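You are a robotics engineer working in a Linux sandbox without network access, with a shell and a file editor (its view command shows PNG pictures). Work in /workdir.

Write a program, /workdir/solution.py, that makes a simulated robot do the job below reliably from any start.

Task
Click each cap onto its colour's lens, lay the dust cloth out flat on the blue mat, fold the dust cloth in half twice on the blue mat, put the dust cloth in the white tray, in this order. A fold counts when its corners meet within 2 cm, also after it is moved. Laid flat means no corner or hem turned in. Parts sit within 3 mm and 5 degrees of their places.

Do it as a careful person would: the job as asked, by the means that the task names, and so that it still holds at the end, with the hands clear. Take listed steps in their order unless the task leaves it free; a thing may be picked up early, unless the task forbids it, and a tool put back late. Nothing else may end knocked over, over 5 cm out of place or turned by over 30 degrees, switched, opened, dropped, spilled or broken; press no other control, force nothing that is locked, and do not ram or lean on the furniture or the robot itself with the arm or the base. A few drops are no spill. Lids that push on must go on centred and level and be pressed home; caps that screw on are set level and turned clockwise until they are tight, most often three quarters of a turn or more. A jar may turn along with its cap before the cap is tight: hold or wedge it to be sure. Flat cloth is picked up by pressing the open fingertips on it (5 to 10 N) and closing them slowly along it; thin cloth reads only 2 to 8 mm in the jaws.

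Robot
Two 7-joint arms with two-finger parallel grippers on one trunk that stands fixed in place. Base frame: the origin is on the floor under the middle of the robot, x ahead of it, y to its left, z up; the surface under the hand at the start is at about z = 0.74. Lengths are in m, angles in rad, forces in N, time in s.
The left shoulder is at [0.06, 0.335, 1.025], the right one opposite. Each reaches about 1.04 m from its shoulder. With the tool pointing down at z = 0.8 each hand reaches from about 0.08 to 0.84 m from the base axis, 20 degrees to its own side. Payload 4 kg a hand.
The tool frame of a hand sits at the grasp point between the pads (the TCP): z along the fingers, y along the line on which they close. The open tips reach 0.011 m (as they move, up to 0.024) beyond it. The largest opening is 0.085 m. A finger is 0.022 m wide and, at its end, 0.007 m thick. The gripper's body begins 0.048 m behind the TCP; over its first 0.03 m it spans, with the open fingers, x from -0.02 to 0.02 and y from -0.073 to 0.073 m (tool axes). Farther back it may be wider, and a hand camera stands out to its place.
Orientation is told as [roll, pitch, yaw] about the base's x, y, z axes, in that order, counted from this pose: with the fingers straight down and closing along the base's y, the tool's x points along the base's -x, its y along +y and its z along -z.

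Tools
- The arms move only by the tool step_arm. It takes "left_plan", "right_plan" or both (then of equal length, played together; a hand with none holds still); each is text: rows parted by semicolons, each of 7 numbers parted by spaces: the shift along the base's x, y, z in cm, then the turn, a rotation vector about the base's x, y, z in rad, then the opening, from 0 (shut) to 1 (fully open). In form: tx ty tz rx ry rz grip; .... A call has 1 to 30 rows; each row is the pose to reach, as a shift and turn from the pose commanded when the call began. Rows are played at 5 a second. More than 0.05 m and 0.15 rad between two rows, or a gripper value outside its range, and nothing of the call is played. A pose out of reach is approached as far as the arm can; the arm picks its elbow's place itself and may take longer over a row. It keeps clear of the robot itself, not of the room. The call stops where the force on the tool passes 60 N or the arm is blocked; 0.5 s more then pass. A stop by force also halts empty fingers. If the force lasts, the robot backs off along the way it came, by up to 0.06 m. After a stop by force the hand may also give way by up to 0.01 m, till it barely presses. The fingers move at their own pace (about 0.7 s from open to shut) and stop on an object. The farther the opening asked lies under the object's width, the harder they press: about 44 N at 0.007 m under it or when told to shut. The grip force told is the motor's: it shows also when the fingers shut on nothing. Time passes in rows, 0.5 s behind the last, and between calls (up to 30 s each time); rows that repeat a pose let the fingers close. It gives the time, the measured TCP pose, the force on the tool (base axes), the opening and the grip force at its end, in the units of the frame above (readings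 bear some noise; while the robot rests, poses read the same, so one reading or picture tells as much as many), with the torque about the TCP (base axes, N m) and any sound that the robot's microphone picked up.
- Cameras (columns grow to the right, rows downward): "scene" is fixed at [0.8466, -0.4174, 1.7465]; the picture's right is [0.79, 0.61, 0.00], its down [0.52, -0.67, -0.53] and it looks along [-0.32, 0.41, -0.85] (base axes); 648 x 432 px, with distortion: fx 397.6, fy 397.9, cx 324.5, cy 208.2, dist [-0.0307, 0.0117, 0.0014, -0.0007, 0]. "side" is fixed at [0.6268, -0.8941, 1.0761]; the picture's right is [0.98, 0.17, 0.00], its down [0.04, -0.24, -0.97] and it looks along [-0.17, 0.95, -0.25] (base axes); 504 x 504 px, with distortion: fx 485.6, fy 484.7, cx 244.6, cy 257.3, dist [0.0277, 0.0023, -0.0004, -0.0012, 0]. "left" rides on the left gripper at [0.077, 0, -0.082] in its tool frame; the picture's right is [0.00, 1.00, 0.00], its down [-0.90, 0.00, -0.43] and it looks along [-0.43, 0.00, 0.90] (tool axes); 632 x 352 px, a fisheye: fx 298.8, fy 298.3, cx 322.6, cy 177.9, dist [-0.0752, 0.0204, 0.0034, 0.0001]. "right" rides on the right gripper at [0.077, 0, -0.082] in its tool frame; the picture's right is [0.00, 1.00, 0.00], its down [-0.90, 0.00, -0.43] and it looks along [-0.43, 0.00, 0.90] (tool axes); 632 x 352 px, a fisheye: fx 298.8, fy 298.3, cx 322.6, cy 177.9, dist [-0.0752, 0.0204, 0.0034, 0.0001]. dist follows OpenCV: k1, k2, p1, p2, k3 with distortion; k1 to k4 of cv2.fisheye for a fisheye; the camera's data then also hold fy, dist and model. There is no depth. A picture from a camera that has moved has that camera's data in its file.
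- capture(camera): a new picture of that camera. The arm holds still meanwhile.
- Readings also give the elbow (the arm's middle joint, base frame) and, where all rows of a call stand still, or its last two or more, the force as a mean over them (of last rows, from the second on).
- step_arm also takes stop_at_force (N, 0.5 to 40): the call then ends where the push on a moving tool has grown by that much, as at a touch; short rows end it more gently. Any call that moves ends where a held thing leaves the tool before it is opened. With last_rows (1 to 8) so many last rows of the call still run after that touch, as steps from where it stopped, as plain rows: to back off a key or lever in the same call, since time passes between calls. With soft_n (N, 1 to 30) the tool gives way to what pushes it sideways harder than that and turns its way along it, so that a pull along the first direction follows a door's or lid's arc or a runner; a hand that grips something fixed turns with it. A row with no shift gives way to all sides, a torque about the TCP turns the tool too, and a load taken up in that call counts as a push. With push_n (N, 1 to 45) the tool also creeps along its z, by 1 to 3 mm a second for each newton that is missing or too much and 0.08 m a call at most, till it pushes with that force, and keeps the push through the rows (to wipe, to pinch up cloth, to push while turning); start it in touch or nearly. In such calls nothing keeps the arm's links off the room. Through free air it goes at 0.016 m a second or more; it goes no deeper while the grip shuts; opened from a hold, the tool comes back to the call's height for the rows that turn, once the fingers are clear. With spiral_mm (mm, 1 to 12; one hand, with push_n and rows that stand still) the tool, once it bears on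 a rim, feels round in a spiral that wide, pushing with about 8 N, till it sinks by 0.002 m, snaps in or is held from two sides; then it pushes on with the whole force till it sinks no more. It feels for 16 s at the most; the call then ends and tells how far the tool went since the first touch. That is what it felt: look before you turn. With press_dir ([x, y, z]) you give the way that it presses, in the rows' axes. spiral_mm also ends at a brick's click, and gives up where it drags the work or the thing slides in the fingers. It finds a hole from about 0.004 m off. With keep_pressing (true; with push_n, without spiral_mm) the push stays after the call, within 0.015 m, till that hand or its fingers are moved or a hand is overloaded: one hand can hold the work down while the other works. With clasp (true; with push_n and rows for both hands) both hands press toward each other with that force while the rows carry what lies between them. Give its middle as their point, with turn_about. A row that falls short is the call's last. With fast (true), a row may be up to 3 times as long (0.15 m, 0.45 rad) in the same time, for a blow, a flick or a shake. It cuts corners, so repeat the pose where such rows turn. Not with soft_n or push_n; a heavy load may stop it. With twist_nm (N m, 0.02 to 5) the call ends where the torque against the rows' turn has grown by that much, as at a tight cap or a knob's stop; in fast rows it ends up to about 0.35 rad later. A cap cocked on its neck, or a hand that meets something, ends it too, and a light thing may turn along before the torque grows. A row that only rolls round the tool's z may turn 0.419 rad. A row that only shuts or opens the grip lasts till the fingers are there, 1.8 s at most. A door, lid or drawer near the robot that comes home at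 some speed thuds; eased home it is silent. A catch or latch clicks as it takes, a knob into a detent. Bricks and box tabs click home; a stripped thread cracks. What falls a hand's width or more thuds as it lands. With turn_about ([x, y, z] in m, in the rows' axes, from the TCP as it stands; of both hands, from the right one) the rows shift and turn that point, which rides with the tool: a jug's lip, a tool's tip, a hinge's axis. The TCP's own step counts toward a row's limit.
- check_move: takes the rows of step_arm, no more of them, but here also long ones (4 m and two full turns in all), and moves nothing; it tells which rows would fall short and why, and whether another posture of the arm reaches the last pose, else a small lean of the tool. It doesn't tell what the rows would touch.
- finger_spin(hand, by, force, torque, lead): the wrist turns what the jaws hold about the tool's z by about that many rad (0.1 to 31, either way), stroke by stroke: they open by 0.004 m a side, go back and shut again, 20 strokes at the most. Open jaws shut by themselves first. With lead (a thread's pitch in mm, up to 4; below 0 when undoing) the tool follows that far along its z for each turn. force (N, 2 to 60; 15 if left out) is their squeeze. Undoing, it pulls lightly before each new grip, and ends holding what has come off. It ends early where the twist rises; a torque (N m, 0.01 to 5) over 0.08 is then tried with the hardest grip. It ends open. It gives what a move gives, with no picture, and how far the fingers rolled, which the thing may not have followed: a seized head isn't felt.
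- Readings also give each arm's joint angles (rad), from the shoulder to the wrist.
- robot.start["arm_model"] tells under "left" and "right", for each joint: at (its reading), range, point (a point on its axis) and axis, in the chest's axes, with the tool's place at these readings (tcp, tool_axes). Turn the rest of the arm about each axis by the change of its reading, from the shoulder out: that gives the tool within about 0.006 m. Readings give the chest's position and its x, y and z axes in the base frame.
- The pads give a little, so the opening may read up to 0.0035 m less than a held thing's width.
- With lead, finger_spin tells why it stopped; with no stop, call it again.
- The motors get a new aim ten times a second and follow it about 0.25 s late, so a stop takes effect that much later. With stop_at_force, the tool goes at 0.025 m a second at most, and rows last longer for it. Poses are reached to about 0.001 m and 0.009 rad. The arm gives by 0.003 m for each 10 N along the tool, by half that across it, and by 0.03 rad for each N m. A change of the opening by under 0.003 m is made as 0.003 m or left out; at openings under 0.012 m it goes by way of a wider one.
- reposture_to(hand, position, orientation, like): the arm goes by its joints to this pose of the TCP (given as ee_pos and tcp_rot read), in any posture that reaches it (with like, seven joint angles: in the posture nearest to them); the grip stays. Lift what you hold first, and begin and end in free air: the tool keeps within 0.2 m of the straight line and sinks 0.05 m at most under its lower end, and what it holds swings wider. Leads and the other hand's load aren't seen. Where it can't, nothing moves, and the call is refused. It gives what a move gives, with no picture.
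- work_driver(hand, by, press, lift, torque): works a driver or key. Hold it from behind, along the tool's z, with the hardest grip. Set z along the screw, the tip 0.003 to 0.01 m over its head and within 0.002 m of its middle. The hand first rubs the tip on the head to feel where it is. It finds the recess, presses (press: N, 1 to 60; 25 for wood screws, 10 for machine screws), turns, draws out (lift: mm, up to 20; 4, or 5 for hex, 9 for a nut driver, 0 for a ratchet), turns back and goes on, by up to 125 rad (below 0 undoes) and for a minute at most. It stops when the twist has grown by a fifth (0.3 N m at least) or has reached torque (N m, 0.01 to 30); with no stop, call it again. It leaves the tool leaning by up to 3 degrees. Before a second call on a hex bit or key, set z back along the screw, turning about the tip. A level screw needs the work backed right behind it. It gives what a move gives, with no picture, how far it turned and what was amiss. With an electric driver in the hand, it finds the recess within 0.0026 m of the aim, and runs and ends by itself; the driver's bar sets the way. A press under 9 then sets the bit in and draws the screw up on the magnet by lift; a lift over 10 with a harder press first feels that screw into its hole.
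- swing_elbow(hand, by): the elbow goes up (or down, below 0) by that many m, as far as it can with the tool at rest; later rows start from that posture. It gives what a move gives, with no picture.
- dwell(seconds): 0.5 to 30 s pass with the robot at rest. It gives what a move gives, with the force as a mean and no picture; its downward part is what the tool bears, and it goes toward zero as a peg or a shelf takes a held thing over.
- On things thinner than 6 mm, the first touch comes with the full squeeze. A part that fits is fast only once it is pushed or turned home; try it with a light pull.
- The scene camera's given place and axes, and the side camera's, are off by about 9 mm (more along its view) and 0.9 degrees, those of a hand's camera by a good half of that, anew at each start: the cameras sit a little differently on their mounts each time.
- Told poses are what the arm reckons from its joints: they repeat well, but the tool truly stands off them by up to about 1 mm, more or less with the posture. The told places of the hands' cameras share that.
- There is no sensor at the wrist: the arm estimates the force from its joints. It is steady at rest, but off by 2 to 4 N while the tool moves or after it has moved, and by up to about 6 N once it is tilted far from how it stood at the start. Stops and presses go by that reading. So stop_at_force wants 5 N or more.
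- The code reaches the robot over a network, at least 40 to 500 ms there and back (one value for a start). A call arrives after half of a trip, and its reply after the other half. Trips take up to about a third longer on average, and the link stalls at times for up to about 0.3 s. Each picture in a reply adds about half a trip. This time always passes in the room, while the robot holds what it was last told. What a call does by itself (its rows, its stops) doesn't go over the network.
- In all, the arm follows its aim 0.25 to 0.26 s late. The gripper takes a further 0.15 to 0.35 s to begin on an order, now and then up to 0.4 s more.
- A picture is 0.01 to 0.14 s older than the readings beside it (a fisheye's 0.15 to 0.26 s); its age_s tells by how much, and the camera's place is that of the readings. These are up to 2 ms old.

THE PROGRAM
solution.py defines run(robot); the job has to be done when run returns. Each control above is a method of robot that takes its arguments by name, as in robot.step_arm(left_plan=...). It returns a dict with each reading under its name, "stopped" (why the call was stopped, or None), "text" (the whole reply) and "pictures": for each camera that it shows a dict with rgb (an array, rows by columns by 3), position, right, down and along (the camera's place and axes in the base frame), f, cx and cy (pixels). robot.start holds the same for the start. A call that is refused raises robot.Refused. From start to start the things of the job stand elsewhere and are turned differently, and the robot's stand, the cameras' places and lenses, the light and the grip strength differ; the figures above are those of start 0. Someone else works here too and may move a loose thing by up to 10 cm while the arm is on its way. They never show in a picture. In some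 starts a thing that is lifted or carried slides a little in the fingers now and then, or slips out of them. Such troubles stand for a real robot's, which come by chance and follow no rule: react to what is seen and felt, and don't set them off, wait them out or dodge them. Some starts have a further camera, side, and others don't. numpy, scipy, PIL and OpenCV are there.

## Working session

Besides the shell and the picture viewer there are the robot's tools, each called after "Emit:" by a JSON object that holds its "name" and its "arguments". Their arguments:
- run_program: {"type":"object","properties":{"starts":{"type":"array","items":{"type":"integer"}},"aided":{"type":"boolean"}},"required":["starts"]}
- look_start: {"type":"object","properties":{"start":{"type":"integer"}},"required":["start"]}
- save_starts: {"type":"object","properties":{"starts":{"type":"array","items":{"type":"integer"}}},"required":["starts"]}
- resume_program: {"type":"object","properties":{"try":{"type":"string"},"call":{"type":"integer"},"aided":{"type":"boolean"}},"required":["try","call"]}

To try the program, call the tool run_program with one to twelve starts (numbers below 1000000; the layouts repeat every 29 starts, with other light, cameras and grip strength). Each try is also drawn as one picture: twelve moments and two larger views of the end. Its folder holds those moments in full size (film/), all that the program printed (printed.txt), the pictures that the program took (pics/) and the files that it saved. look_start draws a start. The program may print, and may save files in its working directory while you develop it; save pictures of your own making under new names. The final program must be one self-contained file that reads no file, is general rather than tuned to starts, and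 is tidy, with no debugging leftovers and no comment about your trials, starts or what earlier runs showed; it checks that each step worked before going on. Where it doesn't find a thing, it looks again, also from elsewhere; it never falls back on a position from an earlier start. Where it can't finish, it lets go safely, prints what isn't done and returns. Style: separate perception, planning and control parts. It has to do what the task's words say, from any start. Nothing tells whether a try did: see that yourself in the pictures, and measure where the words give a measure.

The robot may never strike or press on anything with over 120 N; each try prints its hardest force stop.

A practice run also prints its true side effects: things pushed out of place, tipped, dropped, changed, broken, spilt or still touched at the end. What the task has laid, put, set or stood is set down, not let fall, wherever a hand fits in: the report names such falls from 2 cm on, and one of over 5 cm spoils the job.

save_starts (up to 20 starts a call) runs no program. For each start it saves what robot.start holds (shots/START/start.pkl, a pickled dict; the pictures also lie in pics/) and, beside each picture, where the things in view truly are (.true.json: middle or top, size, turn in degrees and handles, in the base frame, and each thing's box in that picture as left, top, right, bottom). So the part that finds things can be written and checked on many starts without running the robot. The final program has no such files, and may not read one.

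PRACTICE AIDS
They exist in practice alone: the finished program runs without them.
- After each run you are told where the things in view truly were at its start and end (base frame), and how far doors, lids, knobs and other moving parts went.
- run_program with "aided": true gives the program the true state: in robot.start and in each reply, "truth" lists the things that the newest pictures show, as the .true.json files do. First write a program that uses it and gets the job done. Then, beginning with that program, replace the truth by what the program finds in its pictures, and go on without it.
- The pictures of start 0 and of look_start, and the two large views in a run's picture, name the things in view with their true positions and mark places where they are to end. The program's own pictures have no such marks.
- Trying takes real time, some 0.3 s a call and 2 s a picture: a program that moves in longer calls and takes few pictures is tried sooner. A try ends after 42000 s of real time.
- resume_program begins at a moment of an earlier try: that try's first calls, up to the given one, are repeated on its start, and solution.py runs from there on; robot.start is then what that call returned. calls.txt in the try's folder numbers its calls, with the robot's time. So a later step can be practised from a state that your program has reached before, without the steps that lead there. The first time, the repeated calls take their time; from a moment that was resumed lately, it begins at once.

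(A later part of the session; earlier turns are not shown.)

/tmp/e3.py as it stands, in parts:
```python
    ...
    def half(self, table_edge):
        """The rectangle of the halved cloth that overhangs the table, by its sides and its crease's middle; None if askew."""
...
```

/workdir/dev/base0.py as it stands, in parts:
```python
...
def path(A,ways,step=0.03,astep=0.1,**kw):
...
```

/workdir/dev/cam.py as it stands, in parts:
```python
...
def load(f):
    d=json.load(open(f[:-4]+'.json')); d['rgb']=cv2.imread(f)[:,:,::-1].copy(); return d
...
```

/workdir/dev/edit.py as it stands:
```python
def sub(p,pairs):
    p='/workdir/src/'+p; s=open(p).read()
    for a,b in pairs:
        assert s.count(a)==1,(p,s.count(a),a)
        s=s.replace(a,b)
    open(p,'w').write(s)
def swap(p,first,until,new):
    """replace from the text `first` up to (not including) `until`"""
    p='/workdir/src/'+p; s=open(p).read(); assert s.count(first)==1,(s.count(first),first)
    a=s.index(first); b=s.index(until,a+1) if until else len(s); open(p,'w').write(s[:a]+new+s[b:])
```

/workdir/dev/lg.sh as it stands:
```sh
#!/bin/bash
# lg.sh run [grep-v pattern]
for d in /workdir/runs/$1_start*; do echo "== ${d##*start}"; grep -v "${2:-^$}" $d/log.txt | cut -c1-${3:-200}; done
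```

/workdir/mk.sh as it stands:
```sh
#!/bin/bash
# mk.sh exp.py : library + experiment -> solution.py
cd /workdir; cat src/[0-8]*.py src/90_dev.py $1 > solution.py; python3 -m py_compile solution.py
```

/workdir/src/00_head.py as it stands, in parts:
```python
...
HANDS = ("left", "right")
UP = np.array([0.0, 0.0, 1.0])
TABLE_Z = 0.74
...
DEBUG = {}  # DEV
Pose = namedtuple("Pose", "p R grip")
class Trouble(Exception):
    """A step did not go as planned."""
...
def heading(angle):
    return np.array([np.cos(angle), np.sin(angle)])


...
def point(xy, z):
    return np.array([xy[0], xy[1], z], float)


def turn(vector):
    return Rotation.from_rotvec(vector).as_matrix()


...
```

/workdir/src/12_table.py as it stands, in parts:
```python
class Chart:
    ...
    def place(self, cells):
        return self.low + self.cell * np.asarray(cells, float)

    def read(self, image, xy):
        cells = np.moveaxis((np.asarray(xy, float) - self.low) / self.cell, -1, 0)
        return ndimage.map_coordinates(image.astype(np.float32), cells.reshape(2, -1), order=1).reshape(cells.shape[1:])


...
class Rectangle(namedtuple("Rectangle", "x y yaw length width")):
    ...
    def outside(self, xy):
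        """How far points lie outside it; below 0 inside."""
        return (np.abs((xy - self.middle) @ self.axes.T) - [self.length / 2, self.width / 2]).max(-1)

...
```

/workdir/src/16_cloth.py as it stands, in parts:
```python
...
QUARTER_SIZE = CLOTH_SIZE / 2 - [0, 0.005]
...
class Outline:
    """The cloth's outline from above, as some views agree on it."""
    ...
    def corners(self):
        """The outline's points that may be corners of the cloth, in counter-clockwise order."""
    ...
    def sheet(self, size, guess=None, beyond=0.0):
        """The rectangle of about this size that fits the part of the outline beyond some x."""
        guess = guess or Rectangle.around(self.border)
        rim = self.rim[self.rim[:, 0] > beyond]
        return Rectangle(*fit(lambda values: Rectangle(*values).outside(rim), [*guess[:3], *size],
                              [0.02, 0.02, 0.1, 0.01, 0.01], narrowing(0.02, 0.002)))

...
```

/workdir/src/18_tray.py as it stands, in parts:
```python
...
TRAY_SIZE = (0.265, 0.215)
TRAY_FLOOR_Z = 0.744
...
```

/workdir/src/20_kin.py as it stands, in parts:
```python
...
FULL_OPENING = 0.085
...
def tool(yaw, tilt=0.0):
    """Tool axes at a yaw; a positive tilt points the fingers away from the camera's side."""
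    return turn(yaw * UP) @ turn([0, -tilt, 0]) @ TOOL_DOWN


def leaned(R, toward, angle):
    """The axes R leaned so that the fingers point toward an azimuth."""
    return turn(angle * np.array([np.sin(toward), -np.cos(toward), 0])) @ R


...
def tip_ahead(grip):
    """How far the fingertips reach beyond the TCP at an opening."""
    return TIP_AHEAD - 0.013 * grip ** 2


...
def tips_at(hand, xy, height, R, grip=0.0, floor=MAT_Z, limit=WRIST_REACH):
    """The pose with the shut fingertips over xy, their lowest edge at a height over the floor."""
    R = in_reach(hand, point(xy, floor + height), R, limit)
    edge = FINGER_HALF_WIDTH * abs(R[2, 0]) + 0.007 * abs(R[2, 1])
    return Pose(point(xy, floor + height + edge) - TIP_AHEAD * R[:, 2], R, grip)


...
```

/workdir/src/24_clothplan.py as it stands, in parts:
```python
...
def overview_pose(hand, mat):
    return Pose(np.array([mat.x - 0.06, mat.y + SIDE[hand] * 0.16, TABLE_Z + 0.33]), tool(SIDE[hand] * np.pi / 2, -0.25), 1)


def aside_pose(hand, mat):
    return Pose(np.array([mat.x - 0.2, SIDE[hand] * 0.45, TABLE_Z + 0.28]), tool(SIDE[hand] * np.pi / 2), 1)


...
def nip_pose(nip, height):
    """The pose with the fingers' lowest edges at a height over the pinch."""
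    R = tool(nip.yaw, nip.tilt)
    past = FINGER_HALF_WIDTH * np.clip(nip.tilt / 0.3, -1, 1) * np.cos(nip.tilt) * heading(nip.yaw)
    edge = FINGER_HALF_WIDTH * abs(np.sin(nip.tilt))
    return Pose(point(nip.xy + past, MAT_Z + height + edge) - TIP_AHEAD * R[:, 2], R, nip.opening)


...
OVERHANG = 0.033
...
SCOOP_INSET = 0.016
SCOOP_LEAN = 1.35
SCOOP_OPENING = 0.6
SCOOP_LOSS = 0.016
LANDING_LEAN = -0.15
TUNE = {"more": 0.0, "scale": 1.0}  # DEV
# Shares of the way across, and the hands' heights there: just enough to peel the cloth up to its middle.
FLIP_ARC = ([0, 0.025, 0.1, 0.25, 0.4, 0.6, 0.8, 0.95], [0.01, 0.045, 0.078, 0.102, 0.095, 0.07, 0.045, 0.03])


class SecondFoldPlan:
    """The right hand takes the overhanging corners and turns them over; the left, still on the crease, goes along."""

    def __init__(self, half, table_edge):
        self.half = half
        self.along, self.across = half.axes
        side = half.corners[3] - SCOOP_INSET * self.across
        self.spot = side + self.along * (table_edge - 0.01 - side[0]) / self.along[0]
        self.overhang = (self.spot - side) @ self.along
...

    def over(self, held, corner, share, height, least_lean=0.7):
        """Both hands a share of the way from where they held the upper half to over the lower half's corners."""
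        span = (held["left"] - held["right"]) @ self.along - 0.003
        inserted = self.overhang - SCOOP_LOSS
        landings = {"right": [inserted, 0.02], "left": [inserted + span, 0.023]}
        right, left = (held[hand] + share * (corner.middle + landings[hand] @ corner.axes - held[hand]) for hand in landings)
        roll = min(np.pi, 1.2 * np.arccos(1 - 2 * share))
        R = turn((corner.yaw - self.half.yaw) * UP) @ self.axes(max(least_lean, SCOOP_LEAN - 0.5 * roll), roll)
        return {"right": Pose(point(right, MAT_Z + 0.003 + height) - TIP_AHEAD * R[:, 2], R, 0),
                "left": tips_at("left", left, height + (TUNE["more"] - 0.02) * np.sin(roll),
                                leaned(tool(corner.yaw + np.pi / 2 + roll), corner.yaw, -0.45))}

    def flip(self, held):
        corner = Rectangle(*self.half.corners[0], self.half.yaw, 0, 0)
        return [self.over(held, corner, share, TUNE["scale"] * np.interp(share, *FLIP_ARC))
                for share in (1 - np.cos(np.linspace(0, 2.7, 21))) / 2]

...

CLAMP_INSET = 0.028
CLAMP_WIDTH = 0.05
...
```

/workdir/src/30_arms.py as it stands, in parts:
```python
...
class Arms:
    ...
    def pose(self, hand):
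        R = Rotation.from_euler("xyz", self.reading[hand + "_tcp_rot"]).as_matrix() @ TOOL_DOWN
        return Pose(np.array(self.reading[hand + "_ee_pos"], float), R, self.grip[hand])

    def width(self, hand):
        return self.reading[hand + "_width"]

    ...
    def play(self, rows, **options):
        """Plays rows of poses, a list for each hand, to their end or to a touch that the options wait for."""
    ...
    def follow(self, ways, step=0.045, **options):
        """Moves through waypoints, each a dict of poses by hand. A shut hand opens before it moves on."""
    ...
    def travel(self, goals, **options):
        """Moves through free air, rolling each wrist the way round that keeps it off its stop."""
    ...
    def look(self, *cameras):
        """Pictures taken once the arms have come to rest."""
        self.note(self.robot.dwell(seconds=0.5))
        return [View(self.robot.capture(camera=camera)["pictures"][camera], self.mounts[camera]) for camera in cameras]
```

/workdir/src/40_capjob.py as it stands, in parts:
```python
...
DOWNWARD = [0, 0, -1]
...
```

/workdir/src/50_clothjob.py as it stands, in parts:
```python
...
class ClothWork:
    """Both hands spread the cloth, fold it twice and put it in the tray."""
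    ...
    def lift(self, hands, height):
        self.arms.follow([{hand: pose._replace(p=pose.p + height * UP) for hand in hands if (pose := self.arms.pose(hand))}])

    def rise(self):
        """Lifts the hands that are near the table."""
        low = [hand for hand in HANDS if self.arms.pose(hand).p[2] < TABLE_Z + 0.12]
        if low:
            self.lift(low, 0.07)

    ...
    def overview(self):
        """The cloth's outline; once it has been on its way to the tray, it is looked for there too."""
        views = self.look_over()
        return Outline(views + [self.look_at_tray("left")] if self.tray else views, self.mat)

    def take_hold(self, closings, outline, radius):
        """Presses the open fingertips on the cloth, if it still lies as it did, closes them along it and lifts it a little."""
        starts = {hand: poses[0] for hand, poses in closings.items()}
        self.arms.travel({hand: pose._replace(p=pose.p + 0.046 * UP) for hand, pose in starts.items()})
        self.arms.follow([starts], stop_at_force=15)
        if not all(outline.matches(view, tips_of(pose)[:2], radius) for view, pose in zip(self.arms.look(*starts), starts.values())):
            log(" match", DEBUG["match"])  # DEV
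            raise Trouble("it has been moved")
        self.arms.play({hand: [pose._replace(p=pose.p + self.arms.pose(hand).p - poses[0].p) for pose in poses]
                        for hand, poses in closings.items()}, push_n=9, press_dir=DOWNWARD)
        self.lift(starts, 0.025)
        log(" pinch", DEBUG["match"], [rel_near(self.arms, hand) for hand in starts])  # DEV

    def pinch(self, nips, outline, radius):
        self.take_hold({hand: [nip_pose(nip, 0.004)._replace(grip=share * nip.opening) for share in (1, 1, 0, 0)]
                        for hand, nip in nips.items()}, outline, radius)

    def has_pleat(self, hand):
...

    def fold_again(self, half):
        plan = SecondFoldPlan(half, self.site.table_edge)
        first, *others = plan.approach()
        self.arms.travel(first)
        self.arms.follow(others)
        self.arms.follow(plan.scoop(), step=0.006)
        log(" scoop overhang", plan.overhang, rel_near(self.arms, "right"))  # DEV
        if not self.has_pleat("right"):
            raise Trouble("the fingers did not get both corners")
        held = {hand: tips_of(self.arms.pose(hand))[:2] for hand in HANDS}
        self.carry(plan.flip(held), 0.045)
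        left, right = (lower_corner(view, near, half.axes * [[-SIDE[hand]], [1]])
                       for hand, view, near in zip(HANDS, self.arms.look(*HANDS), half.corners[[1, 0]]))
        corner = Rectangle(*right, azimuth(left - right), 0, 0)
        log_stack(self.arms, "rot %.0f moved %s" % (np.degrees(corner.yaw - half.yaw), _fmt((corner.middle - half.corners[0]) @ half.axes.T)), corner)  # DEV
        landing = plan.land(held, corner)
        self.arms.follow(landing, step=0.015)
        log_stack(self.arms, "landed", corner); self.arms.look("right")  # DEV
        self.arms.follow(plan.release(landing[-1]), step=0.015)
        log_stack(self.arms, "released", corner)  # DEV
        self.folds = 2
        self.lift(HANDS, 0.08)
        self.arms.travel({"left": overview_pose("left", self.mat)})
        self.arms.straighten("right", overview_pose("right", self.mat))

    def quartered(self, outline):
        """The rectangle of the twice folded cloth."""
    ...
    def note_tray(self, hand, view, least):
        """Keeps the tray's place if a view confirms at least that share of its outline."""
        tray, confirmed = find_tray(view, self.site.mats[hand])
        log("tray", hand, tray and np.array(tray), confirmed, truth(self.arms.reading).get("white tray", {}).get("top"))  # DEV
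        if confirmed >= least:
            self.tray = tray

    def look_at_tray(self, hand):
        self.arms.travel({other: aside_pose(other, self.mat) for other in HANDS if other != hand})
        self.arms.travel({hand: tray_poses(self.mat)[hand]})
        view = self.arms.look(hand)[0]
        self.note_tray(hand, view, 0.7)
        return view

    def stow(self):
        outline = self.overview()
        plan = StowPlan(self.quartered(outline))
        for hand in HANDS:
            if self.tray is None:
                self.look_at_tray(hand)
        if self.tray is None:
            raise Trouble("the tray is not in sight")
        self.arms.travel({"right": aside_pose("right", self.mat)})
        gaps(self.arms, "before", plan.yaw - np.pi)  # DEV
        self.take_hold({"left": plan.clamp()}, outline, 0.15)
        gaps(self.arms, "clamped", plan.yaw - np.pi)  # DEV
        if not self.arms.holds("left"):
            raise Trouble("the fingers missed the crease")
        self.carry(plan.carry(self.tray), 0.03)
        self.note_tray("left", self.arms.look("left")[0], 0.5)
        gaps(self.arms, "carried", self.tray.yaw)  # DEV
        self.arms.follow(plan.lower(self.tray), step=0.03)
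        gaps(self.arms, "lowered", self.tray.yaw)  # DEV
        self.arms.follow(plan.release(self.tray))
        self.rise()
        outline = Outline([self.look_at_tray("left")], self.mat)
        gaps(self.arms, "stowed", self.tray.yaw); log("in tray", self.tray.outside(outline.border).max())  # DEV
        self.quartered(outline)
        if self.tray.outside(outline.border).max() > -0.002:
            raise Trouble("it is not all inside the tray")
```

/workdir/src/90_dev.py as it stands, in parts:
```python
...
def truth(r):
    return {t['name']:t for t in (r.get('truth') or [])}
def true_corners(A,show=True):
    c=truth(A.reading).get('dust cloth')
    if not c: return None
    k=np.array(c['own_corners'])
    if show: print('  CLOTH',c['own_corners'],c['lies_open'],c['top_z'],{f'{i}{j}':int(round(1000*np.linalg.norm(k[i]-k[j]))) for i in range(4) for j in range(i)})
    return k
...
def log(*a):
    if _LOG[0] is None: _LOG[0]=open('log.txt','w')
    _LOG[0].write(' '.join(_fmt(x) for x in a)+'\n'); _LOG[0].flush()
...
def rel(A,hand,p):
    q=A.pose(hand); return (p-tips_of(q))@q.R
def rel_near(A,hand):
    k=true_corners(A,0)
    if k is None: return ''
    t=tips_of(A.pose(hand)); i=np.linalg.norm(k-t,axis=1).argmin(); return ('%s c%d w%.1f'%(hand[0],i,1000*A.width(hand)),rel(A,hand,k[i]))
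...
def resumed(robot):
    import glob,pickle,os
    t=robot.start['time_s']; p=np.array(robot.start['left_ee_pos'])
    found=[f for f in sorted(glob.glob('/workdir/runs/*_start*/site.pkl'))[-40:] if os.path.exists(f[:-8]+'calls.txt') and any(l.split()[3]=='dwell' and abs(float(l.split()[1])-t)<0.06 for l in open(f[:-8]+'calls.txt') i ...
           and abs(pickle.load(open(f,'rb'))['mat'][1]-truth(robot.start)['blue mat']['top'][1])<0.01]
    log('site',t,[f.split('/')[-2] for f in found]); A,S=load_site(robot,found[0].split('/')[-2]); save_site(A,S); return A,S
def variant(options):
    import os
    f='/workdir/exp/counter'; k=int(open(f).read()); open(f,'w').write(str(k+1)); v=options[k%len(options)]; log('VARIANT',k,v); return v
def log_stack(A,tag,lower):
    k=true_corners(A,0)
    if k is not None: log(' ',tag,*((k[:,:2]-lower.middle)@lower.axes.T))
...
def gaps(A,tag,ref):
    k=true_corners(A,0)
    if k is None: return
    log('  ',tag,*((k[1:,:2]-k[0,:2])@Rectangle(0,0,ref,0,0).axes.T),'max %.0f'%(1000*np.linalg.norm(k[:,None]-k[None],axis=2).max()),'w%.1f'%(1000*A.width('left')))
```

```bash
cd /workdir && for d in runs/091_start*; do echo "== ${d##*start}"; grep "before\|clamped\|carried\|lowered\|stowed\|TROUBLE\|DONE\|released" $d/log.txt | cut -c1-110; done; cat exp/r14.py | cut -c1-260
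```

```text
== 10
  released [4.5 3.9] [-0.4 2.9] [5.5 -1.0] [5.9 2.1]
TROUBLE the tray is not in sight
DONE False
== 12
  released [10.8 -3.7] [2.4 4.5] [17.5 -5.7] [13.9 -4.0]
   before [-8.2 8.3] [6.8 -2.1] [3.1 -0.4] max 18 w85.2
   clamped [-6.6 16.4] [7.7 -2.5] [3.6 0.5] max 24 w11.5
   carried [-8.3 17.9] [8.0 -0.9] [2.0 1.0] max 25 w11.3
   lowered [-11.4 26] [10.0 1.2] [4.0 0.1] max 33 w11.3
   stowed [-11.2 25] [10.0 1.1] [4.0 0.0] max 32 w84.7
DONE True
== 15
  released [-0.4 -9.5] [0.2 -14.5] [1.7 -11.9] [-0.1 -10.9]
   before [0.1 -5.0] [1.8 -2.6] [0.2 -1.4] max 6 w85.1
   clamped [0.3 -6.4] [1.3 -3.4] [-0.4 -2.2] max 7 w2.8
   carried [-1.1 -6.2] [0.7 -5.0] [-0.9 -1.1] max 7 w2.8
   lowered [-2.1 0.7] [-0.6 -3.1] [-2.3 1.7] max 5 w2.8
   stowed [-4.4 -4.7] [-2.3 -5.4] [-2.1 0.7] max 8 w85.1
DONE True
== 16
  released [-6.1 -4.5] [-6.1 -4.5] [-3.9 -4.3] [-4.9 -4.0]
   before [0.0 0.0] [2.2 0.4] [1.2 0.7] max 6 w84.8
   clamped [-2.7 5.0] [1.1 3.8] [0.0 0.0] max 11 w1.9
   carried [-2.0 1.0] [1.0 2.0] [0.0 0.0] max 7 w1.9
   lowered [-3.0 5.0] [2.0 6.0] [1.0 -1.0] max 9 w1.9
   stowed [-3.0 4.0] [1.9 6.0] [1.0 -1.0] max 9 w85.1
DONE True
== 18
TROUBLE the fingers missed the middle of an edge
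DONE False
== 2
  released [2.0 -19.2] [-9.9 5.7] [4.7 -0.9] [-3.8 -6.3]
   before [-9.3 26] [4.5 17.9] [-4.4 13.4] max 28 w85.1
   clamped [-8.8 31] [4.6 22] [-3.1 13.9] max 33 w0.8
TROUBLE the fingers missed the crease
DONE False
== 3
TROUBLE the fingers missed the middle of an edge
DONE False
== 5
TROUBLE it has left the fingers
DONE False
== 9
  released [7.6 -12.0] [3.0 -2.5] [15.4 -1.2] [9.0 -11.5]
   before [-3.9 9.9] [8.6 10.2] [1.3 0.4] max 13 w85.3
   clamped [4.7 15.6] [10.4 9.3] [2.2 -0.0] max 19 w0.8
TROUBLE the fingers missed the crease
DONE False
def local_apex(rim,q):
    p=(rim-q.middle)@q.axes.T; p=p[(np.abs(p[:,0])<0.02)&(np.abs(p[:,1]-q.width/2)<0.02)]
    return np.median(p[:,1])
def g(A,yaw):
    k=true_corners(A,0); return (k[1:,:2]-k[0,:2])@Rectangle(0,0,yaw,0,0).axes.T
def watch(A,T,phi,elev=0.28,d=0.25):
    R=tool(phi,np.pi/2-elev-0.445); cam=np.array(T)-d*np.array([np.cos(elev)*np.cos(phi),np.cos(elev)*np.sin(phi),-np.sin(elev)])
    g=Pose(cam-R@[0.077,0,-0.082],R,1); A.travel({'right':g._replace(p=g.p+0.08*UP)}); A.follow([{'right':g}])
SHOTS=[]
def shot(A,T,tag):
    if not FILM: return
    v,l=A.look('right','left'); c=v.project(np.array(T)); im=cv2.resize(cv2.getRectSubPix(v.rgb[:,:,::-1].copy(),(150,130),(float(c[0]),float(c[1])+10)),(300,260),interpolation=cv2.INTER_CUBIC)
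    im=np.vstack([im,cv2.resize(l.rgb[110:330,196:450,::-1],(300,260))]); cv2.putText(im,tag,(4,16),0,0.55,(0,255,255),2); cv2.imwrite('shot%02d.png'%len(SHOTS),im); SHOTS.append(1)
def dust(A,q,apex,lean,under,w0,more=0.5):
    R=leaned(tool(q.yaw+np.pi),q.yaw-np.pi/2,lean); ac=q.axes[1]; y=R[:,1]*np.sign(R[:2,1]@ac); T=point(apex,MAT_Z+0.012)
    def at(x,w,h=0):
        outer=point(apex-x*ac,MAT_Z+0.0005+h+0.007*np.sin(lean)); return Pose(outer-w/2*y-tip_ahead(w/FULL_OPENING)*R[:,2],R,w/FULL_OPENING)
    A.travel({'left':at(-0.02,w0,0.05)}); A.follow([{'left':at(-0.02,w0)}],stop_at_force=8); shot(A,T,'down')
    A.follow([{'left':at(under,w0)}],step=0.008); shot(A,T,'under')
    rows=[at(under+more*np.cos(lean)*(w0-w),w) for w in (0.8*w0,0.6*w0,0.4*w0,0,0,0)]
    if FILM: A.play({'left':rows[:3]}); shot(A,T,'40%'); rows=rows[3:]
    A.play({'left':rows}); shot(A,T,'shut')
def dust2(A,q,apex,lean,inset,roll,w0=0.038):
    '''upper tip lands at inset and goes on inward by roll'''
    R=leaned(tool(q.yaw+np.pi),q.yaw-np.pi/2,lean); ac=q.axes[1]; y=R[:,1]*np.sign(R[:2,1]@ac); T=point(apex,MAT_Z+0.012)
    def at(x,w,h=0,grip=None):
        outer=point(apex-(x-w*np.cos(lean))*ac,MAT_Z+0.0005+h+0.007*np.sin(lean)); return Pose(outer-w/2*y-tip_ahead(w/FULL_OPENING)*R[:,2],R,w/FULL_OPENING if grip is None else grip)
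    A.travel({'left':at(inset,w0,0.05)}); A.follow([{'left':at(inset,w0)}]); shot(A,T,'down')
    ws=np.linspace(w0,0.0125,9)[1:]
    rows=[at(inset+roll*(k+1)/8,w) for k,w in enumerate(ws)]
    A.play({'left':rows+([] if FILM else [at(inset+roll,0.004)._replace(grip=0)]*4)}); shot(A,T,'12')
    if FILM: A.play({'left':[at(inset+roll,0.004)._replace(grip=0)]*4}); shot(A,T,'shut')
def true_apex(A,q,apex):
    R=tool(q.yaw+np.pi); A.travel({'left':tips_at('left',apex,0.075,R,0.6)}); view=A.look('left')[0]
    red,_,blue=np.moveaxis(view.smooth,-1,0); warmth=(red-blue)/(red+blue+0.05); px=edges(warmth,0.3); px=px[within(grown(warmth>0.25,3)&grown(grown(warmth<-0.1,-1),4),px)]
    p=(view.on_level(view.bearings(px),MAT_Z+0.012)-apex)@q.axes.T; p=p[np.all(np.abs(p)<[0.015,0.025],axis=1)]
    DEBUG['apex']='apex %d %.1f'%(len(p),1000*np.median(p[:,1])); return apex+np.median(p[:,1])*q.axes[1]
def tent(A,q,apex,inset,roll,lean=0.15,w0=0.042):
    apex=true_apex(A,q,apex)
    R=leaned(tool(q.yaw+np.pi),q.yaw-np.pi/2,lean); ac=q.axes[1]; y=R[:,1]*np.sign(R[:2,1]@ac); T=point(apex,MAT_Z+0.012)
    def at(x,h,w=w0): return Pose(point(apex-x*ac,MAT_Z+h)+w/2*y-tip_ahead(w/FULL_OPENING)*R[:,2],R,w/FULL_OPENING)
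    low=0.0015+(w0+0.007)*np.sin(lean)
    A.follow([{'left':at(inset,0.035)}]); A.follow([{'left':at(inset,0.018)}],step=0.008); shot(A,T,'touch')
    A.follow([{'left':at(inset+roll,low)}],step=0.006); shot(A,T,'rolled')
    ws=np.linspace(w0,0.0125,10)[1:]; f=lambda w: 0.0015+(w+0.007)*np.sin(lean)
    rows=[at(inset+roll,max(f(w),0.005),w) for w in ws]; last=[at(inset+roll,0.005,0.004)._replace(grip=0)]*4
    A.play({'left':rows+([] if FILM else last)}); shot(A,T,'12')
    if FILM: A.play({'left':last}); shot(A,T,'shut')
def trial(W,grip,along,*args):
    A=W.arms; o=W.overview(); q=o.sheet(QUARTER_SIZE); a=local_apex(o.border,q)-0.002; apex=q.middle+a*q.axes[1]+along*q.axes[0]; g0=g(A,q.yaw)
    if FILM: watch(A,point(apex,MAT_Z+0.012),q.yaw)
    grip(A,q,apex,*args); w0=A.width('left'); g1=g(A,q.yaw)
    now=A.pose('left'); t=tips_of(now)[:2]; d=np.clip(-0.3-q.yaw,-0.4,0.4); R=turn(d*UP)@now.R; U=tool(q.yaw+d+np.pi); ac=heading(q.yaw+np.pi/2+2*d)
    A.follow([{'left':tips_at('left',t+x*ac,h,r)} for x,h,r in ((0.02,0.03,R),(0.04,0.065,U))],step=0.02); shot(A,point(apex,MAT_Z+0.03),'up'); w1=A.width('left'); g2=g(A,q.yaw+d/2)
    A.follow([{'left':tips_at('left',t+x*ac,h,U)} for x,h in ((0.07,0.015),)],step=0.02)
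    A.follow([{'left':tips_at('left',t+0.073*ac,0.06,U,0.2)}]); g3=g(A,q.yaw+d/2)
    k=true_corners(A,0)
    log(grip.__name__,args,DEBUG.get('apex'),'W%.0f w %.1f %.1f'%(1000*(a+q.width/2),1000*w0,1000*w1),'| grip',np.round(g1-g0,3).ravel(),'| up',np.round(g2-g0,3).ravel(),'| end',np.round(g3-g0,3).ravel(),'max %.0f'%(1000*np.linalg.norm(k[:,None]-k[None],axis=2
    if FILM: p=A.pose('right'); A.follow([{'right':p._replace(p=p.p+0.1*UP)}])
def log_cloth(*a): pass
FILM=False
def run(robot):
    A,S=resumed(robot); W=ClothWork(A,S)
    try:
        for t in [(0,0.012,0.02),(-0.04,0.012,0.02),(0.035,0.012,0.02)]: trial(W,tent,*t)
    except Exception as t:
        import traceback; log('CRASH',traceback.format_exc()[-600:])
```

```bash
cd /workdir && cat > exp/r17.py <<'EOF'
def log_cloth(*a): pass
def draw(W,q,goal,inset=0.058,grip=0.7,force=8):
    A=W.arms
    def at(r,h): return tips_at('left',r.middle+[inset-r.length/2,-0.025]@r.axes,h-0.013*grip**2,tool(r.yaw+np.pi),grip)
    A.travel({'left':at(q,0.06)}); A.follow([{'left':at(q,0.008)}],step=0.02)
    n=14; rs=[Rectangle(*(np.array(q)+s*(np.array(goal)-np.array(q)))) for s in (0,0,0,*np.linspace(0,1,n),1)]
    A.play({'left':[at(r,0.008) for r in rs]},push_n=force,press_dir=DOWNWARD)
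    W.lift(['left'],0.06)
def local(A,r,tag):
    k=true_corners(A,0); log('  ',tag,*[np.append((p[:2]-r.corners[0])@r.axes.T,p[2]-TABLE_Z) for p in k])
def run(robot):
    A,S=resumed(robot); W=ClothWork(A,S)
    try:
        along,gy=variant([(0.04,-0.2),(0.07,-0.1),(0.055,-0.15),(0.025,-0.2)])
        q=W.overview().sheet(QUARTER_SIZE); A.travel({'right':aside_pose('right',S.mat)}); gaps(A,'start',q.yaw); local(A,q,'q'); log(np.array(q))
        ax=Rectangle(0,0,gy,0,0).axes; hem=np.array([S.table_edge-0.033,q.y-0.03])
        goal=Rectangle(*(hem+[q.length/2,q.width/2-along]@ax),gy,q.length,q.width)
        draw(W,q,goal); gaps(A,'drawn',gy); local(A,goal,'goal')
        A.travel({'left':overview_pose('left',S.mat)._replace(p=np.array([0.46,hem[1]+0.1,0.98]))}); A.look('left')
        spot=hem+ax[0]*(S.table_edge-0.01-hem[0])/ax[0,0]
        def axes(lean,yaw=gy): return leaned(tool(yaw+np.pi/2),yaw,lean)
        def lf(back,z,R,grip=SCOOP_OPENING):
            up=R[:,1]*np.sign(R[2,1]); tip=point(spot-back*ax[0],z)
            return {'left':Pose(tip+up*grip*FULL_OPENING/2-tip_ahead(grip)*R[:,2],R,grip)}
        level=axes(SCOOP_LEAN)
        A.travel(lf(0.03,TABLE_Z+0.1,axes(0.8)))
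        A.follow([lf(0.04,TABLE_Z+0.02,level),lf(0.035,TABLE_Z-0.031,level),lf(0,TABLE_Z-0.031,level)]); log('joints',str(A.reading['left_joint angles']),A.pose('left').p-lf(0,TABLE_Z-0.031,level)['left'].p); local(A,goal,'under')
        A.follow([lf(0.002,TABLE_Z-0.005,level),*(lf(0.003,TABLE_Z+0.008,level,g) for g in (0.4,0.25,0.1,0,0,0))],step=0.006)
        gaps(A,'scooped',gy); log('rel',*[rel(A,'left',p) for p in true_corners(A,0)]); A.look('left')
        t=truth(robot.start); tr=t.get('white tray'); log(tr)
        A.follow([{'left':tips_at('left',spot+x*ax[0],h,axes(l))} for x,h,l in ((0.01,0.06,1.1),(0.06,0.16,0.7),(0.13,0.26,0.5))],step=0.03)
        A.travel({'right':Pose(np.array([0.6,spot[1]-0.33,0.95]),tool(np.pi/2,0.7),1)}); A.look('left','right'); log('rel',*[rel(A,'left',p) for p in true_corners(A,0)],A.width('left'))
    except Exception as t:
        import traceback; log('CRASH',traceback.format_exc()[-600:])
EOF
echo 0 > exp/counter; ./mk.sh exp/r17.py; grep -n DOWNWARD src/*.py | head -2; python3 - <<'EOF'
import json,glob
print(open(sorted(glob.glob('/workdir/shots/9/pics/*scene*.true.json')+glob.glob('/workdir/shots/9/*scene*.true.json'))[0]).read()[:1500])
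EOF
```

```text
src/40_capjob.py:6:DOWNWARD = [0, 0, -1]
src/40_capjob.py:152:            self.arms.play({self.hand: [self.arms.pose(self.hand)] * 12}, push_n=14, press_dir=DOWNWARD, spiral_mm=5)
{"time_s": 0.0, "things": [{"name": "purple lens cap", "centre": [0.485, -0.581, 0.746], "size": [0.028, 0.028, 0.012], "yaw": -110.0, "tilt": 0, "foot_top_z": [0.74, 0.752], "box": [249, 370, 262, 385]}, {"name": "red lens cap", "centre": [0.679, -0.479, 0.746], "size": [0.032, 0.032, 0.012], "yaw": 103.0, "tilt": 0, "foot_top_z": [0.74, 0.752], "box": [351, 355, 367, 372]}, {"name": "yellow lens cap", "centre": [0.658, -0.418, 0.746], "size": [0.036, 0.036, 0.012], "yaw": -49.0, "tilt": 0, "foot_top_z": [0.74, 0.752], "box": [350, 326, 366, 344]}, {"name": "green lens cap", "centre": [0.75, -0.443, 0.746], "size": [0.04, 0.04, 0.012], "yaw": 30.0, "tilt": 0, "foot_top_z": [0.74, 0.752], "box": [386, 349, 405, 369]}, {"name": "blue lens cap", "centre": [0.543, -0.479, 0.746], "size": [0.044, 0.044, 0.012], "yaw": -11.0, "tilt": 0, "foot_top_z": [0.74, 0.752], "box": [290, 332, 310, 353]}, {"name": "dust cloth", "centre": [0.638, -0.034, 0.751], "corners": [[0.664, 0.147, 0.747], [0.515, -0.236, 0.743], [0.6, -0.232, 0.751], [0.778, 0.148, 0.754]], "top_z": 0.774, "own_corners": [[0.515, -0.236, 0.743], [0.662, -0.167, 0.743], [0.77, 0.16, 0.762], [0.636, 0.094, 0.743]], "lies_open": 0.39, "box": [326, 174, 450, 263]}, {"name": "blue mat", "top": [0.675, -0.06, 0.742], "size": [0.5, 0.46], "yaw": -90.0}, {"name": "white tray", "top": [0.581, 0.329, 0.744], "size": [0.205, 0.255], "yaw": -91.0}, {"name": "chamber cover", "centre": [0.58, -0.62, 0.757], "size": [0.188, 0.05, 0.
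```

Emit:
{"name": "resume_program", "arguments": {"try": "106_start12", "call": 91, "aided": true}}

```text
start 12: the program ran to its end; ended at 228 s after 22 calls; force stops 0; side effects: lc cloth is still touched; picture: runs/114_start12/film.png
truly, at the start (base frame, m): purple lens cap middle [0.64, -0.492, 0.746], turned 77.0 degrees; red lens cap middle [0.678, -0.404, 0.746], turned 83.0 degrees; yellow lens cap middle [0.484, -0.451, 0.746], turned 12.0 degrees; green lens cap middle [0.744, -0.415, 0.746], turned -23.0 degrees; blue lens cap middle [0.585, -0.412, 0.746], turned -113.0 degrees; dust cloth middle [0.727, -0.045, 0.751], its own corners [[0.62, -0.258, 0.743], [0.764, -0.175, 0.743], [0.842, 0.159, 0.762], [0.714, 0.082, 0.743]], 39% lying open; blue mat top [0.675, -0.01, 0.742], turned -90.0 degrees; white tray top [0.64, 0.403, 0.744], turned -91.0 degrees; chamber cover middle [0.58, -0.57, 0.757], turned -90.0 degrees; scrap tray middle [0.72, -0.57, 0.751], turned -90.0 degrees
truly, at the end (base frame, m): purple lens cap middle [0.64, -0.492, 0.746], turned 77.0 degrees; red lens cap middle [0.678, -0.404, 0.746], turned 83.0 degrees; yellow lens cap middle [0.484, -0.451, 0.746], turned 12.0 degrees; green lens cap middle [0.744, -0.415, 0.746], turned -23.0 degrees; blue lens cap middle [0.585, -0.412, 0.746], turned -113.0 degrees; dust cloth middle [0.559, -0.07, 0.923], its own corners [[0.533, -0.125, 1.017], [0.537, -0.116, 1.026], [0.538, -0.129, 1.011], [0.537, -0.124, 1.014]], 10% lying open; blue mat top [0.675, -0.01, 0.742], turned -90.0 degrees; white tray top [0.64, 0.403, 0.744], turned -91.0 degrees; chamber cover middle [0.58, -0.57, 0.757], turned -90.0 degrees; scrap tray middle [0.72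, -0.57, 0.751], turned -90.0 degrees; microscope leaflet middle [0.901, -0.49, 0.873], turned 90.0 degrees
```

```bash
cd /workdir && dev/lg.sh 114 "^$" 260; ls runs/114_start12/pics | tail -12
```

```text
== 12
site 183.5000 (091_start12 093_start12 094_start12 098_start12 100_start12 104_start12 106_start12)
VARIANT 0 (0.0400 -0.2000)
   start [-8.2 8.3] [6.8 -2.1] [3.1 -0.4] max 18 w85.2
   q [6.1 4.0 3.0] [-2.2 12.3 8.0] [12.8 1.9 6.0] [9.2 3.6 5.0]
[564 -28 443 199 150]
   drawn [-8.8 8.4] [5.5 -1.9] [1.8 1.4] max 18 w59.3
   goal [9.3 2.7 -10.0] [0.5 11.1 -8.0] [14.8 0.8 -5.0] [11.1 4.1 -7.0]
joints [1.206, 1.405, -0.239, 2.012, 2.066, 1.695, -1.689] [-0.3 0.0 -0.4]
   under [9.3 2.7 -10.0] [0.5 11.1 -8.0] [14.8 0.8 -5.0] [11.1 4.1 -7.0]
   scooped [-6.9 8.8] [8.8 -3.3] [3.9 0.8] max 20 w4.1
rel [39 5.0 -14.6] [30 -3.2 -24] [42 -1.9 -7.1] [38 0.2 -11.7]
{'name': 'white tray', 'centre': [0.64, 0.403, 0.755], 'size': [0.215, 0.265, 0.03], 'yaw': -91.0, 'tilt': 0, 'foot_top_z': [0.74, 0.77]}
rel [39 2.9 -14.7] [29 -3.2 -22] [42 0.8 -6.7] [37 1.1 -10.3] 0.0041
120_left.json
120_left.png
121_right.json
121_right.png
131_left.json
131_left.png
137_left.json
137_left.png
142_left.json
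142_left.png
143_right.json
143_right.png
```

```bash
cd /workdir && python3 - <<'EOF'
import cv2,numpy as np
d='runs/114_start12/pics/'
im=[cv2.imread(d+f) for f in ('131_left.png','137_left.png','142_left.png','143_right.png')]
cv2.imwrite('v/a.png',np.vstack([np.hstack(im[:2]),np.hstack(im[2:])]))
EOF
```

```text
(no output)
```

View /workdir/v/a.png

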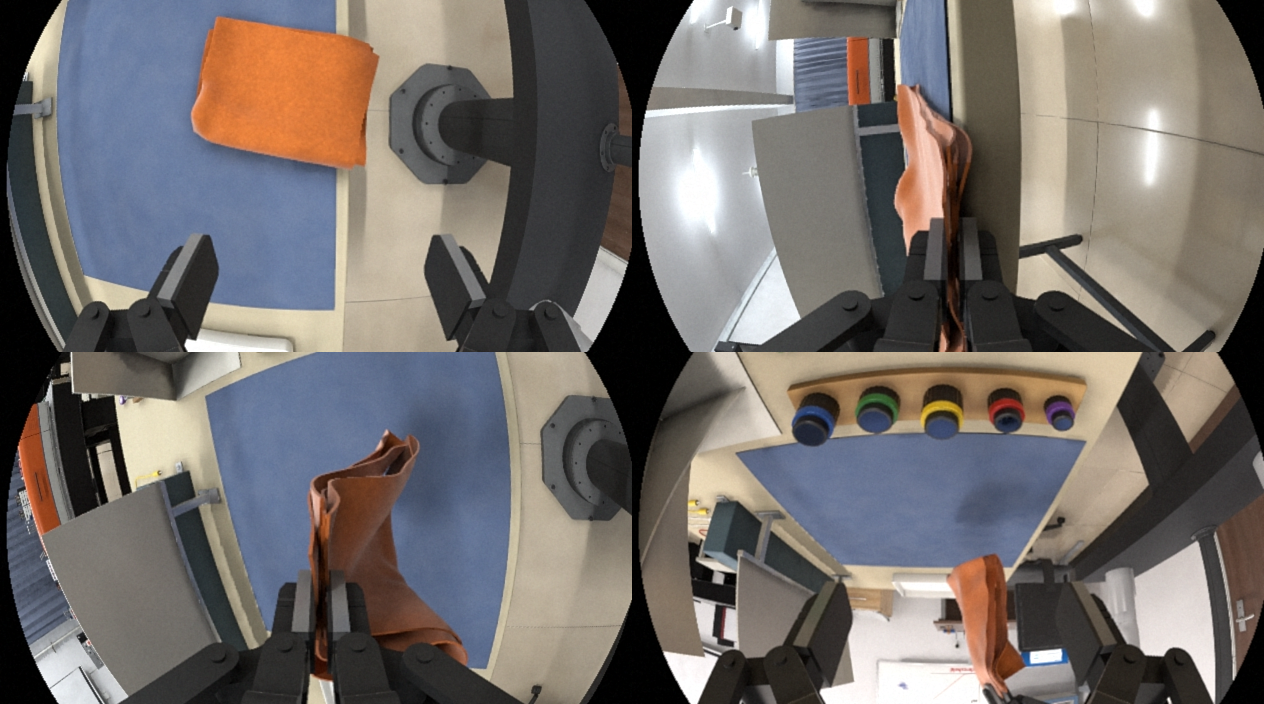

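```bash
cd /workdir && tail -26 runs/114_start12/calls.txt | cut -c1-110; python3 - <<'EOF'
import json,glob
import numpy as np
T=[]
for s in range(29):
    fs=glob.glob(f'/workdir/shots/{s}/**/*scene*.true.json',recursive=True)
    if not fs: continue
    d={t['name']:t for t in json.load(open(fs[0]))['things']}
    if 'white tray' in d:
        t=d['white tray']; m=d['blue mat']['top']; c=t.get('top') or t.get('centre'); T.append((s,c[0],c[1],round(c[1]-m[1],3),t['yaw']))
print(T)
EOF
```

```text
88 178.0 s step_arm
89 180.5 s reposture_to
90 182.3 s step_arm
91 183.5 s dwell
92 184.4 s step_arm
93 185.7 s dwell
94 185.8 s capture
95 186.2 s capture
96 188.6 s step_arm
97 192.3 s step_arm
98 193.6 s step_arm
99 197.9 s step_arm
100 199.0 s step_arm
101 201.9 s step_arm
102 203.1 s dwell
103 203.3 s capture
104 209.5 s step_arm
105 211.7 s step_arm
106 215.2 s step_arm
107 216.4 s dwell
108 216.6 s capture
109 220.2 s step_arm
110 225.7 s step_arm
111 226.9 s dwell
112 227.1 s capture
113 227.4 s capture
[(0, 0.618, 0.49, 0.4, -83.0), (1, 0.643, 0.329, 0.389, -85.0), (2, 0.658, 0.339, 0.399, -93.0), (3, 0.673, 0.436, 0.396, -91.0), (4, 0.59, 0.328, 0.388, -94.0), (5, 0.597, 0.33, 0.39, -93.0), (6, 0.72, 0.288, 0.398, -89.0), (7, 0.675, 0.291, 0.401, -87.0), (8, 0.592, 0.49, 0.4, -88.0), (9, 0.581, 0.329, 0.389, -91.0), (10, 0.602, 0.39, 0.4, -89.0), (11, 0.603, 0.418, 0.378, -91.0), (12, 0.64, 0.403, 0.413, -91.0), (13, 0.646, 0.384, 0.394, -96.0), (14, 0.654, 0.273, 0.383, -86.0), (15, 0.623, 0.428, 0.388, -96.0), (16, 0.58, 0.315, 0.375, -90.0), (17, 0.649, 0.485, 0.395, -91.0), (18, 0.613, 0.477, 0.387, -92.0), (19, 0.661, 0.414, 0.374, -90.0), (20, 0.613, 0.445, 0.405, -89.0), (21, 0.629, 0.379, 0.389, -88.0), (22, 0.582, 0.48, 0.39, -90.0), (23, 0.698, 0.343, 0.403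, -88.0), (24, 0.649, 0.489, 0.399, -89.0), (25, 0.684, 0.352, 0.412, -89.0), (26, 0.68, 0.485, 0.395, -87.0), (27, 0.662, 0.487, 0.397, -97.0), (28, 0.69, 0.333, 0.393, -93.0)]
```

```bash
cd /workdir && cp -r src src_bak_091 && python3 - <<'EOF'
import sys; sys.path.insert(0,'dev')
from edit import *
swap('24_clothplan.py','CLAMP_INSET = 0.028',None,'''DRAW_SPOT = np.array([0.058, 0.05])
DRAW_OPENING = 0.7
STOW_YAW = -0.15
HOLD_INSET = 0.06


class StowPlan:
    """The left hand slides the folded cloth over the table's edge, takes all four layers at the hem, and lays it in the tray."""

    def __init__(self, folded, table_edge):
        self.folded = folded
        axes = Rectangle(0, 0, STOW_YAW, 0, 0).axes
        hem = np.array([table_edge - OVERHANG, folded.y - 0.02])
        self.goal = Rectangle(*(hem + [folded.length / 2, folded.width / 2 - HOLD_INSET] @ axes), STOW_YAW, *folded[3:])
        self.scoop = Scoop("left", hem, STOW_YAW, table_edge)

    def draw(self):
        """Both open fingertips press on the layers, so that these turn and slide as one."""
        places = (Rectangle(*np.average([self.folded, self.goal], 0, [1 - share, share])) for share in (0, 0, *np.linspace(0, 1, 14), 1))
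        return [tips_at("left", place.corners[0] + DRAW_SPOT @ place.axes, 0.002, tool(place.yaw + np.pi), DRAW_OPENING) for place in places]

    def approach(self):
        return [self.scoop.lower_finger_at(0.03, TABLE_Z + 0.1, self.scoop.axes(0.8)), *self.scoop.approach()]

    def hang(self):
        return [{"left": tips_at("left", self.scoop.spot + ahead * self.scoop.along, height, self.scoop.axes(lean))}
                for ahead, height, lean in ((0.01, 0.06, 1.1), (0.06, 0.16, 0.7), (0.13, 0.27, 0.5))]

    def at(self, tray, ahead, height, grip=0.0):
        aside = (HOLD_INSET - self.folded.width / 2) * np.interp(ahead, [-0.085, 0.085], [0.5, 0])
        return {"left": tips_at("left", tray.middle + [ahead, aside] @ tray.axes, height,
                                leaned(tool(tray.yaw + np.pi / 2), tray.yaw, 0.45), grip, TRAY_FLOOR_Z)}

    def carry(self, tray):
        return [self.at(tray, 0, 0.27)]

    def lay(self, tray):
        return [self.at(tray, *stop) for stop in ((0.085, 0.25), (0.085, 0.18), (0.02, 0.12), (-0.06, 0.05), (-0.085, 0.01))]

    def release(self, tray):
        return [self.at(tray, -0.095, 0.06, 0.25)]
''')
swap('24_clothplan.py','class SecondFoldPlan:','    def over(self','''class Scoop:
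    """Takes the layers that hang over the table's edge at a place of their hem: one finger comes up from below."""

    def __init__(self, hand, hem, yaw, table_edge):
        self.hand, self.yaw, self.along = hand, yaw, heading(yaw)
        self.overhang = (table_edge - 0.01 - hem[0]) / self.along[0]
        self.spot = hem + self.overhang * self.along

    def axes(self, lean, roll=0.0):
        return turn(self.yaw * UP) @ leaned(tool(np.pi / 2 - roll), 0, lean)

    def lower_finger_at(self, back, z, R=None, grip=SCOOP_OPENING):
        R = self.axes(SCOOP_LEAN) if R is None else R
        upward = R[:, 1] * np.sign(R[2, 1])
        tip = point(self.spot - back * self.along, z)
        return {self.hand: Pose(tip + upward * grip * FULL_OPENING / 2 - tip_ahead(grip) * R[:, 2], R, grip)}

    def approach(self):
        return [self.lower_finger_at(back, TABLE_Z + height) for back, height in ((0.04, 0.02), (0.035, -0.031), (0, -0.031))]

    def close(self):
        return [self.lower_finger_at(0.002, TABLE_Z - 0.005),
                *(self.lower_finger_at(0.003, TABLE_Z + 0.008, grip=grip) for grip in (0.4, 0.25, 0.1, 0, 0, 0))]


class SecondFoldPlan:
    """The right hand takes the overhanging corners and turns them over; the left, still on the crease, goes along."""

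    def __init__(self, half, table_edge):
        self.half = half
        self.along, across = half.axes
        self.scoop = Scoop("right", half.corners[3] - SCOOP_INSET * across, half.yaw, table_edge)

    def approach(self):
        """Rolls the wrist the way round that leaves it room for the fold."""
        scoop = self.scoop
        return [{"right": tips_at("right", [0.45, scoop.spot[1] - 0.1], 0.17, tool(-np.pi / 2), SCOOP_OPENING)},
                scoop.lower_finger_at(0.01, TABLE_Z + 0.12, scoop.axes(0.9, np.pi)),
                {"right": Pose(point(scoop.spot - 0.03 * self.along, TABLE_Z + 0.12), scoop.axes(1.0, np.pi / 2), SCOOP_OPENING)},
                scoop.lower_finger_at(0.03, TABLE_Z + 0.08, scoop.axes(1.1)), *scoop.approach()]

''')
sub('24_clothplan.py',[('inserted = self.overhang - SCOOP_LOSS','inserted = self.scoop.overhang - SCOOP_LOSS'),
 ('@ self.axes(max(least_lean','@ self.scoop.axes(max(least_lean'),
 ('TUNE = {"more": 0.0, "scale": 1.0}  # DEV\n',''),('(TUNE["more"] - 0.02) * np.sin(roll)','-0.014 * np.sin(roll)'),('height + -0.014','height - 0.014'),
 ('TUNE["scale"] * np.interp','np.interp'),('[0.01, 0.045, 0.078, 0.102, 0.095, 0.07, 0.045, 0.03]','[0.01, 0.047, 0.081, 0.106, 0.099, 0.073, 0.047, 0.031]')])
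sub('50_clothjob.py',[('''        first, *others = plan.approach()
        self.arms.travel(first)
        self.arms.follow(others)
        self.arms.follow(plan.scoop(), step=0.006)
        log(" scoop overhang", plan.overhang, rel_near(self.arms, "right"))  # DEV
''','''        self.scoop_up(plan)
'''),('''    def fold_again(self, half):''','''    def scoop_up(self, plan):
        first, *others = plan.approach()
        self.arms.travel(first)
        self.arms.follow(others)
        self.arms.follow(plan.scoop.close(), step=0.006)
        log(" scoop overhang", plan.scoop.overhang, rel_near(self.arms, plan.scoop.hand))  # DEV

    def fold_again(self, half):''')])
swap('50_clothjob.py','    def stow(self):',None,'''    def stow(self):
        outline = self.overview()
        plan = StowPlan(self.quartered(outline), self.site.table_edge)
        for hand in HANDS:
            if self.tray is None:
                self.look_at_tray(hand)
        if self.tray is None:
            raise Trouble("the tray is not in sight")
        self.arms.travel({"right": aside_pose("right", self.mat)})
        gaps(self.arms, "before", plan.folded.yaw)  # DEV
        self.press_along({"left": plan.draw()}, outline, 0.15)
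        self.lift(["left"], 0.06)
        gaps(self.arms, "drawn", STOW_YAW); log_stack(self.arms, "at", Rectangle(*plan.goal.corners[0], STOW_YAW, 0, 0))  # DEV
        self.scoop_up(plan)
        gaps(self.arms, "scooped", STOW_YAW)  # DEV
        self.carry(plan.hang(), 0.03)
        self.carry(plan.carry(self.tray), 0.04)
        self.note_tray("left", self.arms.look("left")[0], 0.5)
        self.arms.follow(plan.lay(self.tray), step=0.025)
        gaps(self.arms, "lowered", self.tray.yaw); self.arms.look("left")  # DEV
        self.arms.follow(plan.release(self.tray))
        self.rise()
        outline = Outline([self.look_at_tray("left")], self.mat)
        gaps(self.arms, "stowed", self.tray.yaw); log("in tray", self.tray.outside(outline.border).max())  # DEV
        self.quartered(outline)
        if self.tray.outside(outline.border).max() > -0.002:
            raise Trouble("it is not all inside the tray")
''')
sub('50_clothjob.py',[('''    def take_hold(self, closings, outline, radius):
        """Presses the open fingertips on the cloth, if it still lies as it did, closes them along it and lifts it a little."""
        starts = {hand: poses[0] for hand, poses in closings.items()}''','''    def press_along(self, strokes, outline, radius):
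        """Presses the fingertips on the cloth, if it still lies as it did, and keeps them pressed through some poses."""
        starts = {hand: poses[0] for hand, poses in strokes.items()}'''),
('''in closings.items()}, push_n=9, press_dir=DOWNWARD)
        self.lift(starts, 0.025)
        log(" pinch", DEBUG["match"], [rel_near(self.arms, hand) for hand in starts])  # DEV
''','''in strokes.items()}, push_n=9, press_dir=DOWNWARD)
'''),
('''        self.take_hold({hand: [nip_pose(nip, 0.004)._replace(grip=share * nip.opening) for share in (1, 1, 0, 0)]
                        for hand, nip in nips.items()}, outline, radius)
''','''        self.press_along({hand: [nip_pose(nip, 0.004)._replace(grip=share * nip.opening) for share in (1, 1, 0, 0)]
                          for hand, nip in nips.items()}, outline, radius)
        self.lift(nips, 0.025)
        log(" pinch", DEBUG["match"], [rel_near(self.arms, hand) for hand in nips])  # DEV
''')])
EOF
cat > exp/r18.py <<'EOF'
def run(robot):
    global HOLD_INSET
    A,S=resumed(robot); W=ClothWork(A,S); DEBUG['lenient']=1
    try:
        HOLD_INSET=variant([0.07,0.055,0.04,0.06])
        t=truth(robot.start).get('white tray'); c=t.get('top') or t['centre']; W.tray=Rectangle(c[0],c[1],np.radians(t['yaw']+90),*TRAY_SIZE)
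        W.stow()
    except Exception as t:
        import traceback; log('CRASH',traceback.format_exc()[-600:])
EOF
echo 0 > exp/counter; ./mk.sh exp/r18.py
```

```text
(no output)
```

Emit:
{"name": "resume_program", "arguments": {"try": "114_start12", "call": 91, "aided": true}}

```text
start 12: the program ran to its end; ended at 240 s after 31 calls; force stops 0; side effects: none; picture: runs/115_start12/film.png
truly, at the start (base frame, m): purple lens cap middle [0.64, -0.492, 0.746], turned 77.0 degrees; red lens cap middle [0.678, -0.404, 0.746], turned 83.0 degrees; yellow lens cap middle [0.484, -0.451, 0.746], turned 12.0 degrees; green lens cap middle [0.744, -0.415, 0.746], turned -23.0 degrees; blue lens cap middle [0.585, -0.412, 0.746], turned -113.0 degrees; dust cloth middle [0.727, -0.045, 0.751], its own corners [[0.62, -0.258, 0.743], [0.764, -0.175, 0.743], [0.842, 0.159, 0.762], [0.714, 0.082, 0.743]], 39% lying open; blue mat top [0.675, -0.01, 0.742], turned -90.0 degrees; white tray top [0.64, 0.403, 0.744], turned -91.0 degrees; chamber cover middle [0.58, -0.57, 0.757], turned -90.0 degrees; scrap tray middle [0.72, -0.57, 0.751], turned -90.0 degrees
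truly, at the end (base frame, m): purple lens cap middle [0.64, -0.492, 0.746], turned 77.0 degrees; red lens cap middle [0.678, -0.404, 0.746], turned 83.0 degrees; yellow lens cap middle [0.484, -0.451, 0.746], turned 12.0 degrees; green lens cap middle [0.744, -0.415, 0.746], turned -23.0 degrees; blue lens cap middle [0.585, -0.412, 0.746], turned -113.0 degrees; dust cloth middle [0.625, 0.407, 0.751], its own corners [[0.527, 0.335, 0.746], [0.531, 0.342, 0.749], [0.545, 0.33, 0.749], [0.535, 0.335, 0.748]], 27% lying open; blue mat top [0.675, -0.01, 0.742], turned -90.0 degrees; white tray top [0.64, 0.403, 0.744], turned -91.0 degrees; white tray middle [0.64, 0.403, 0.755], turned -91.0 degrees; chamber cover middle [0.58, -0.57, 0.757], turned -90.0 degrees; scrap tray middle [0.72, -0.57, 0.751], turned -90.0 degrees
```

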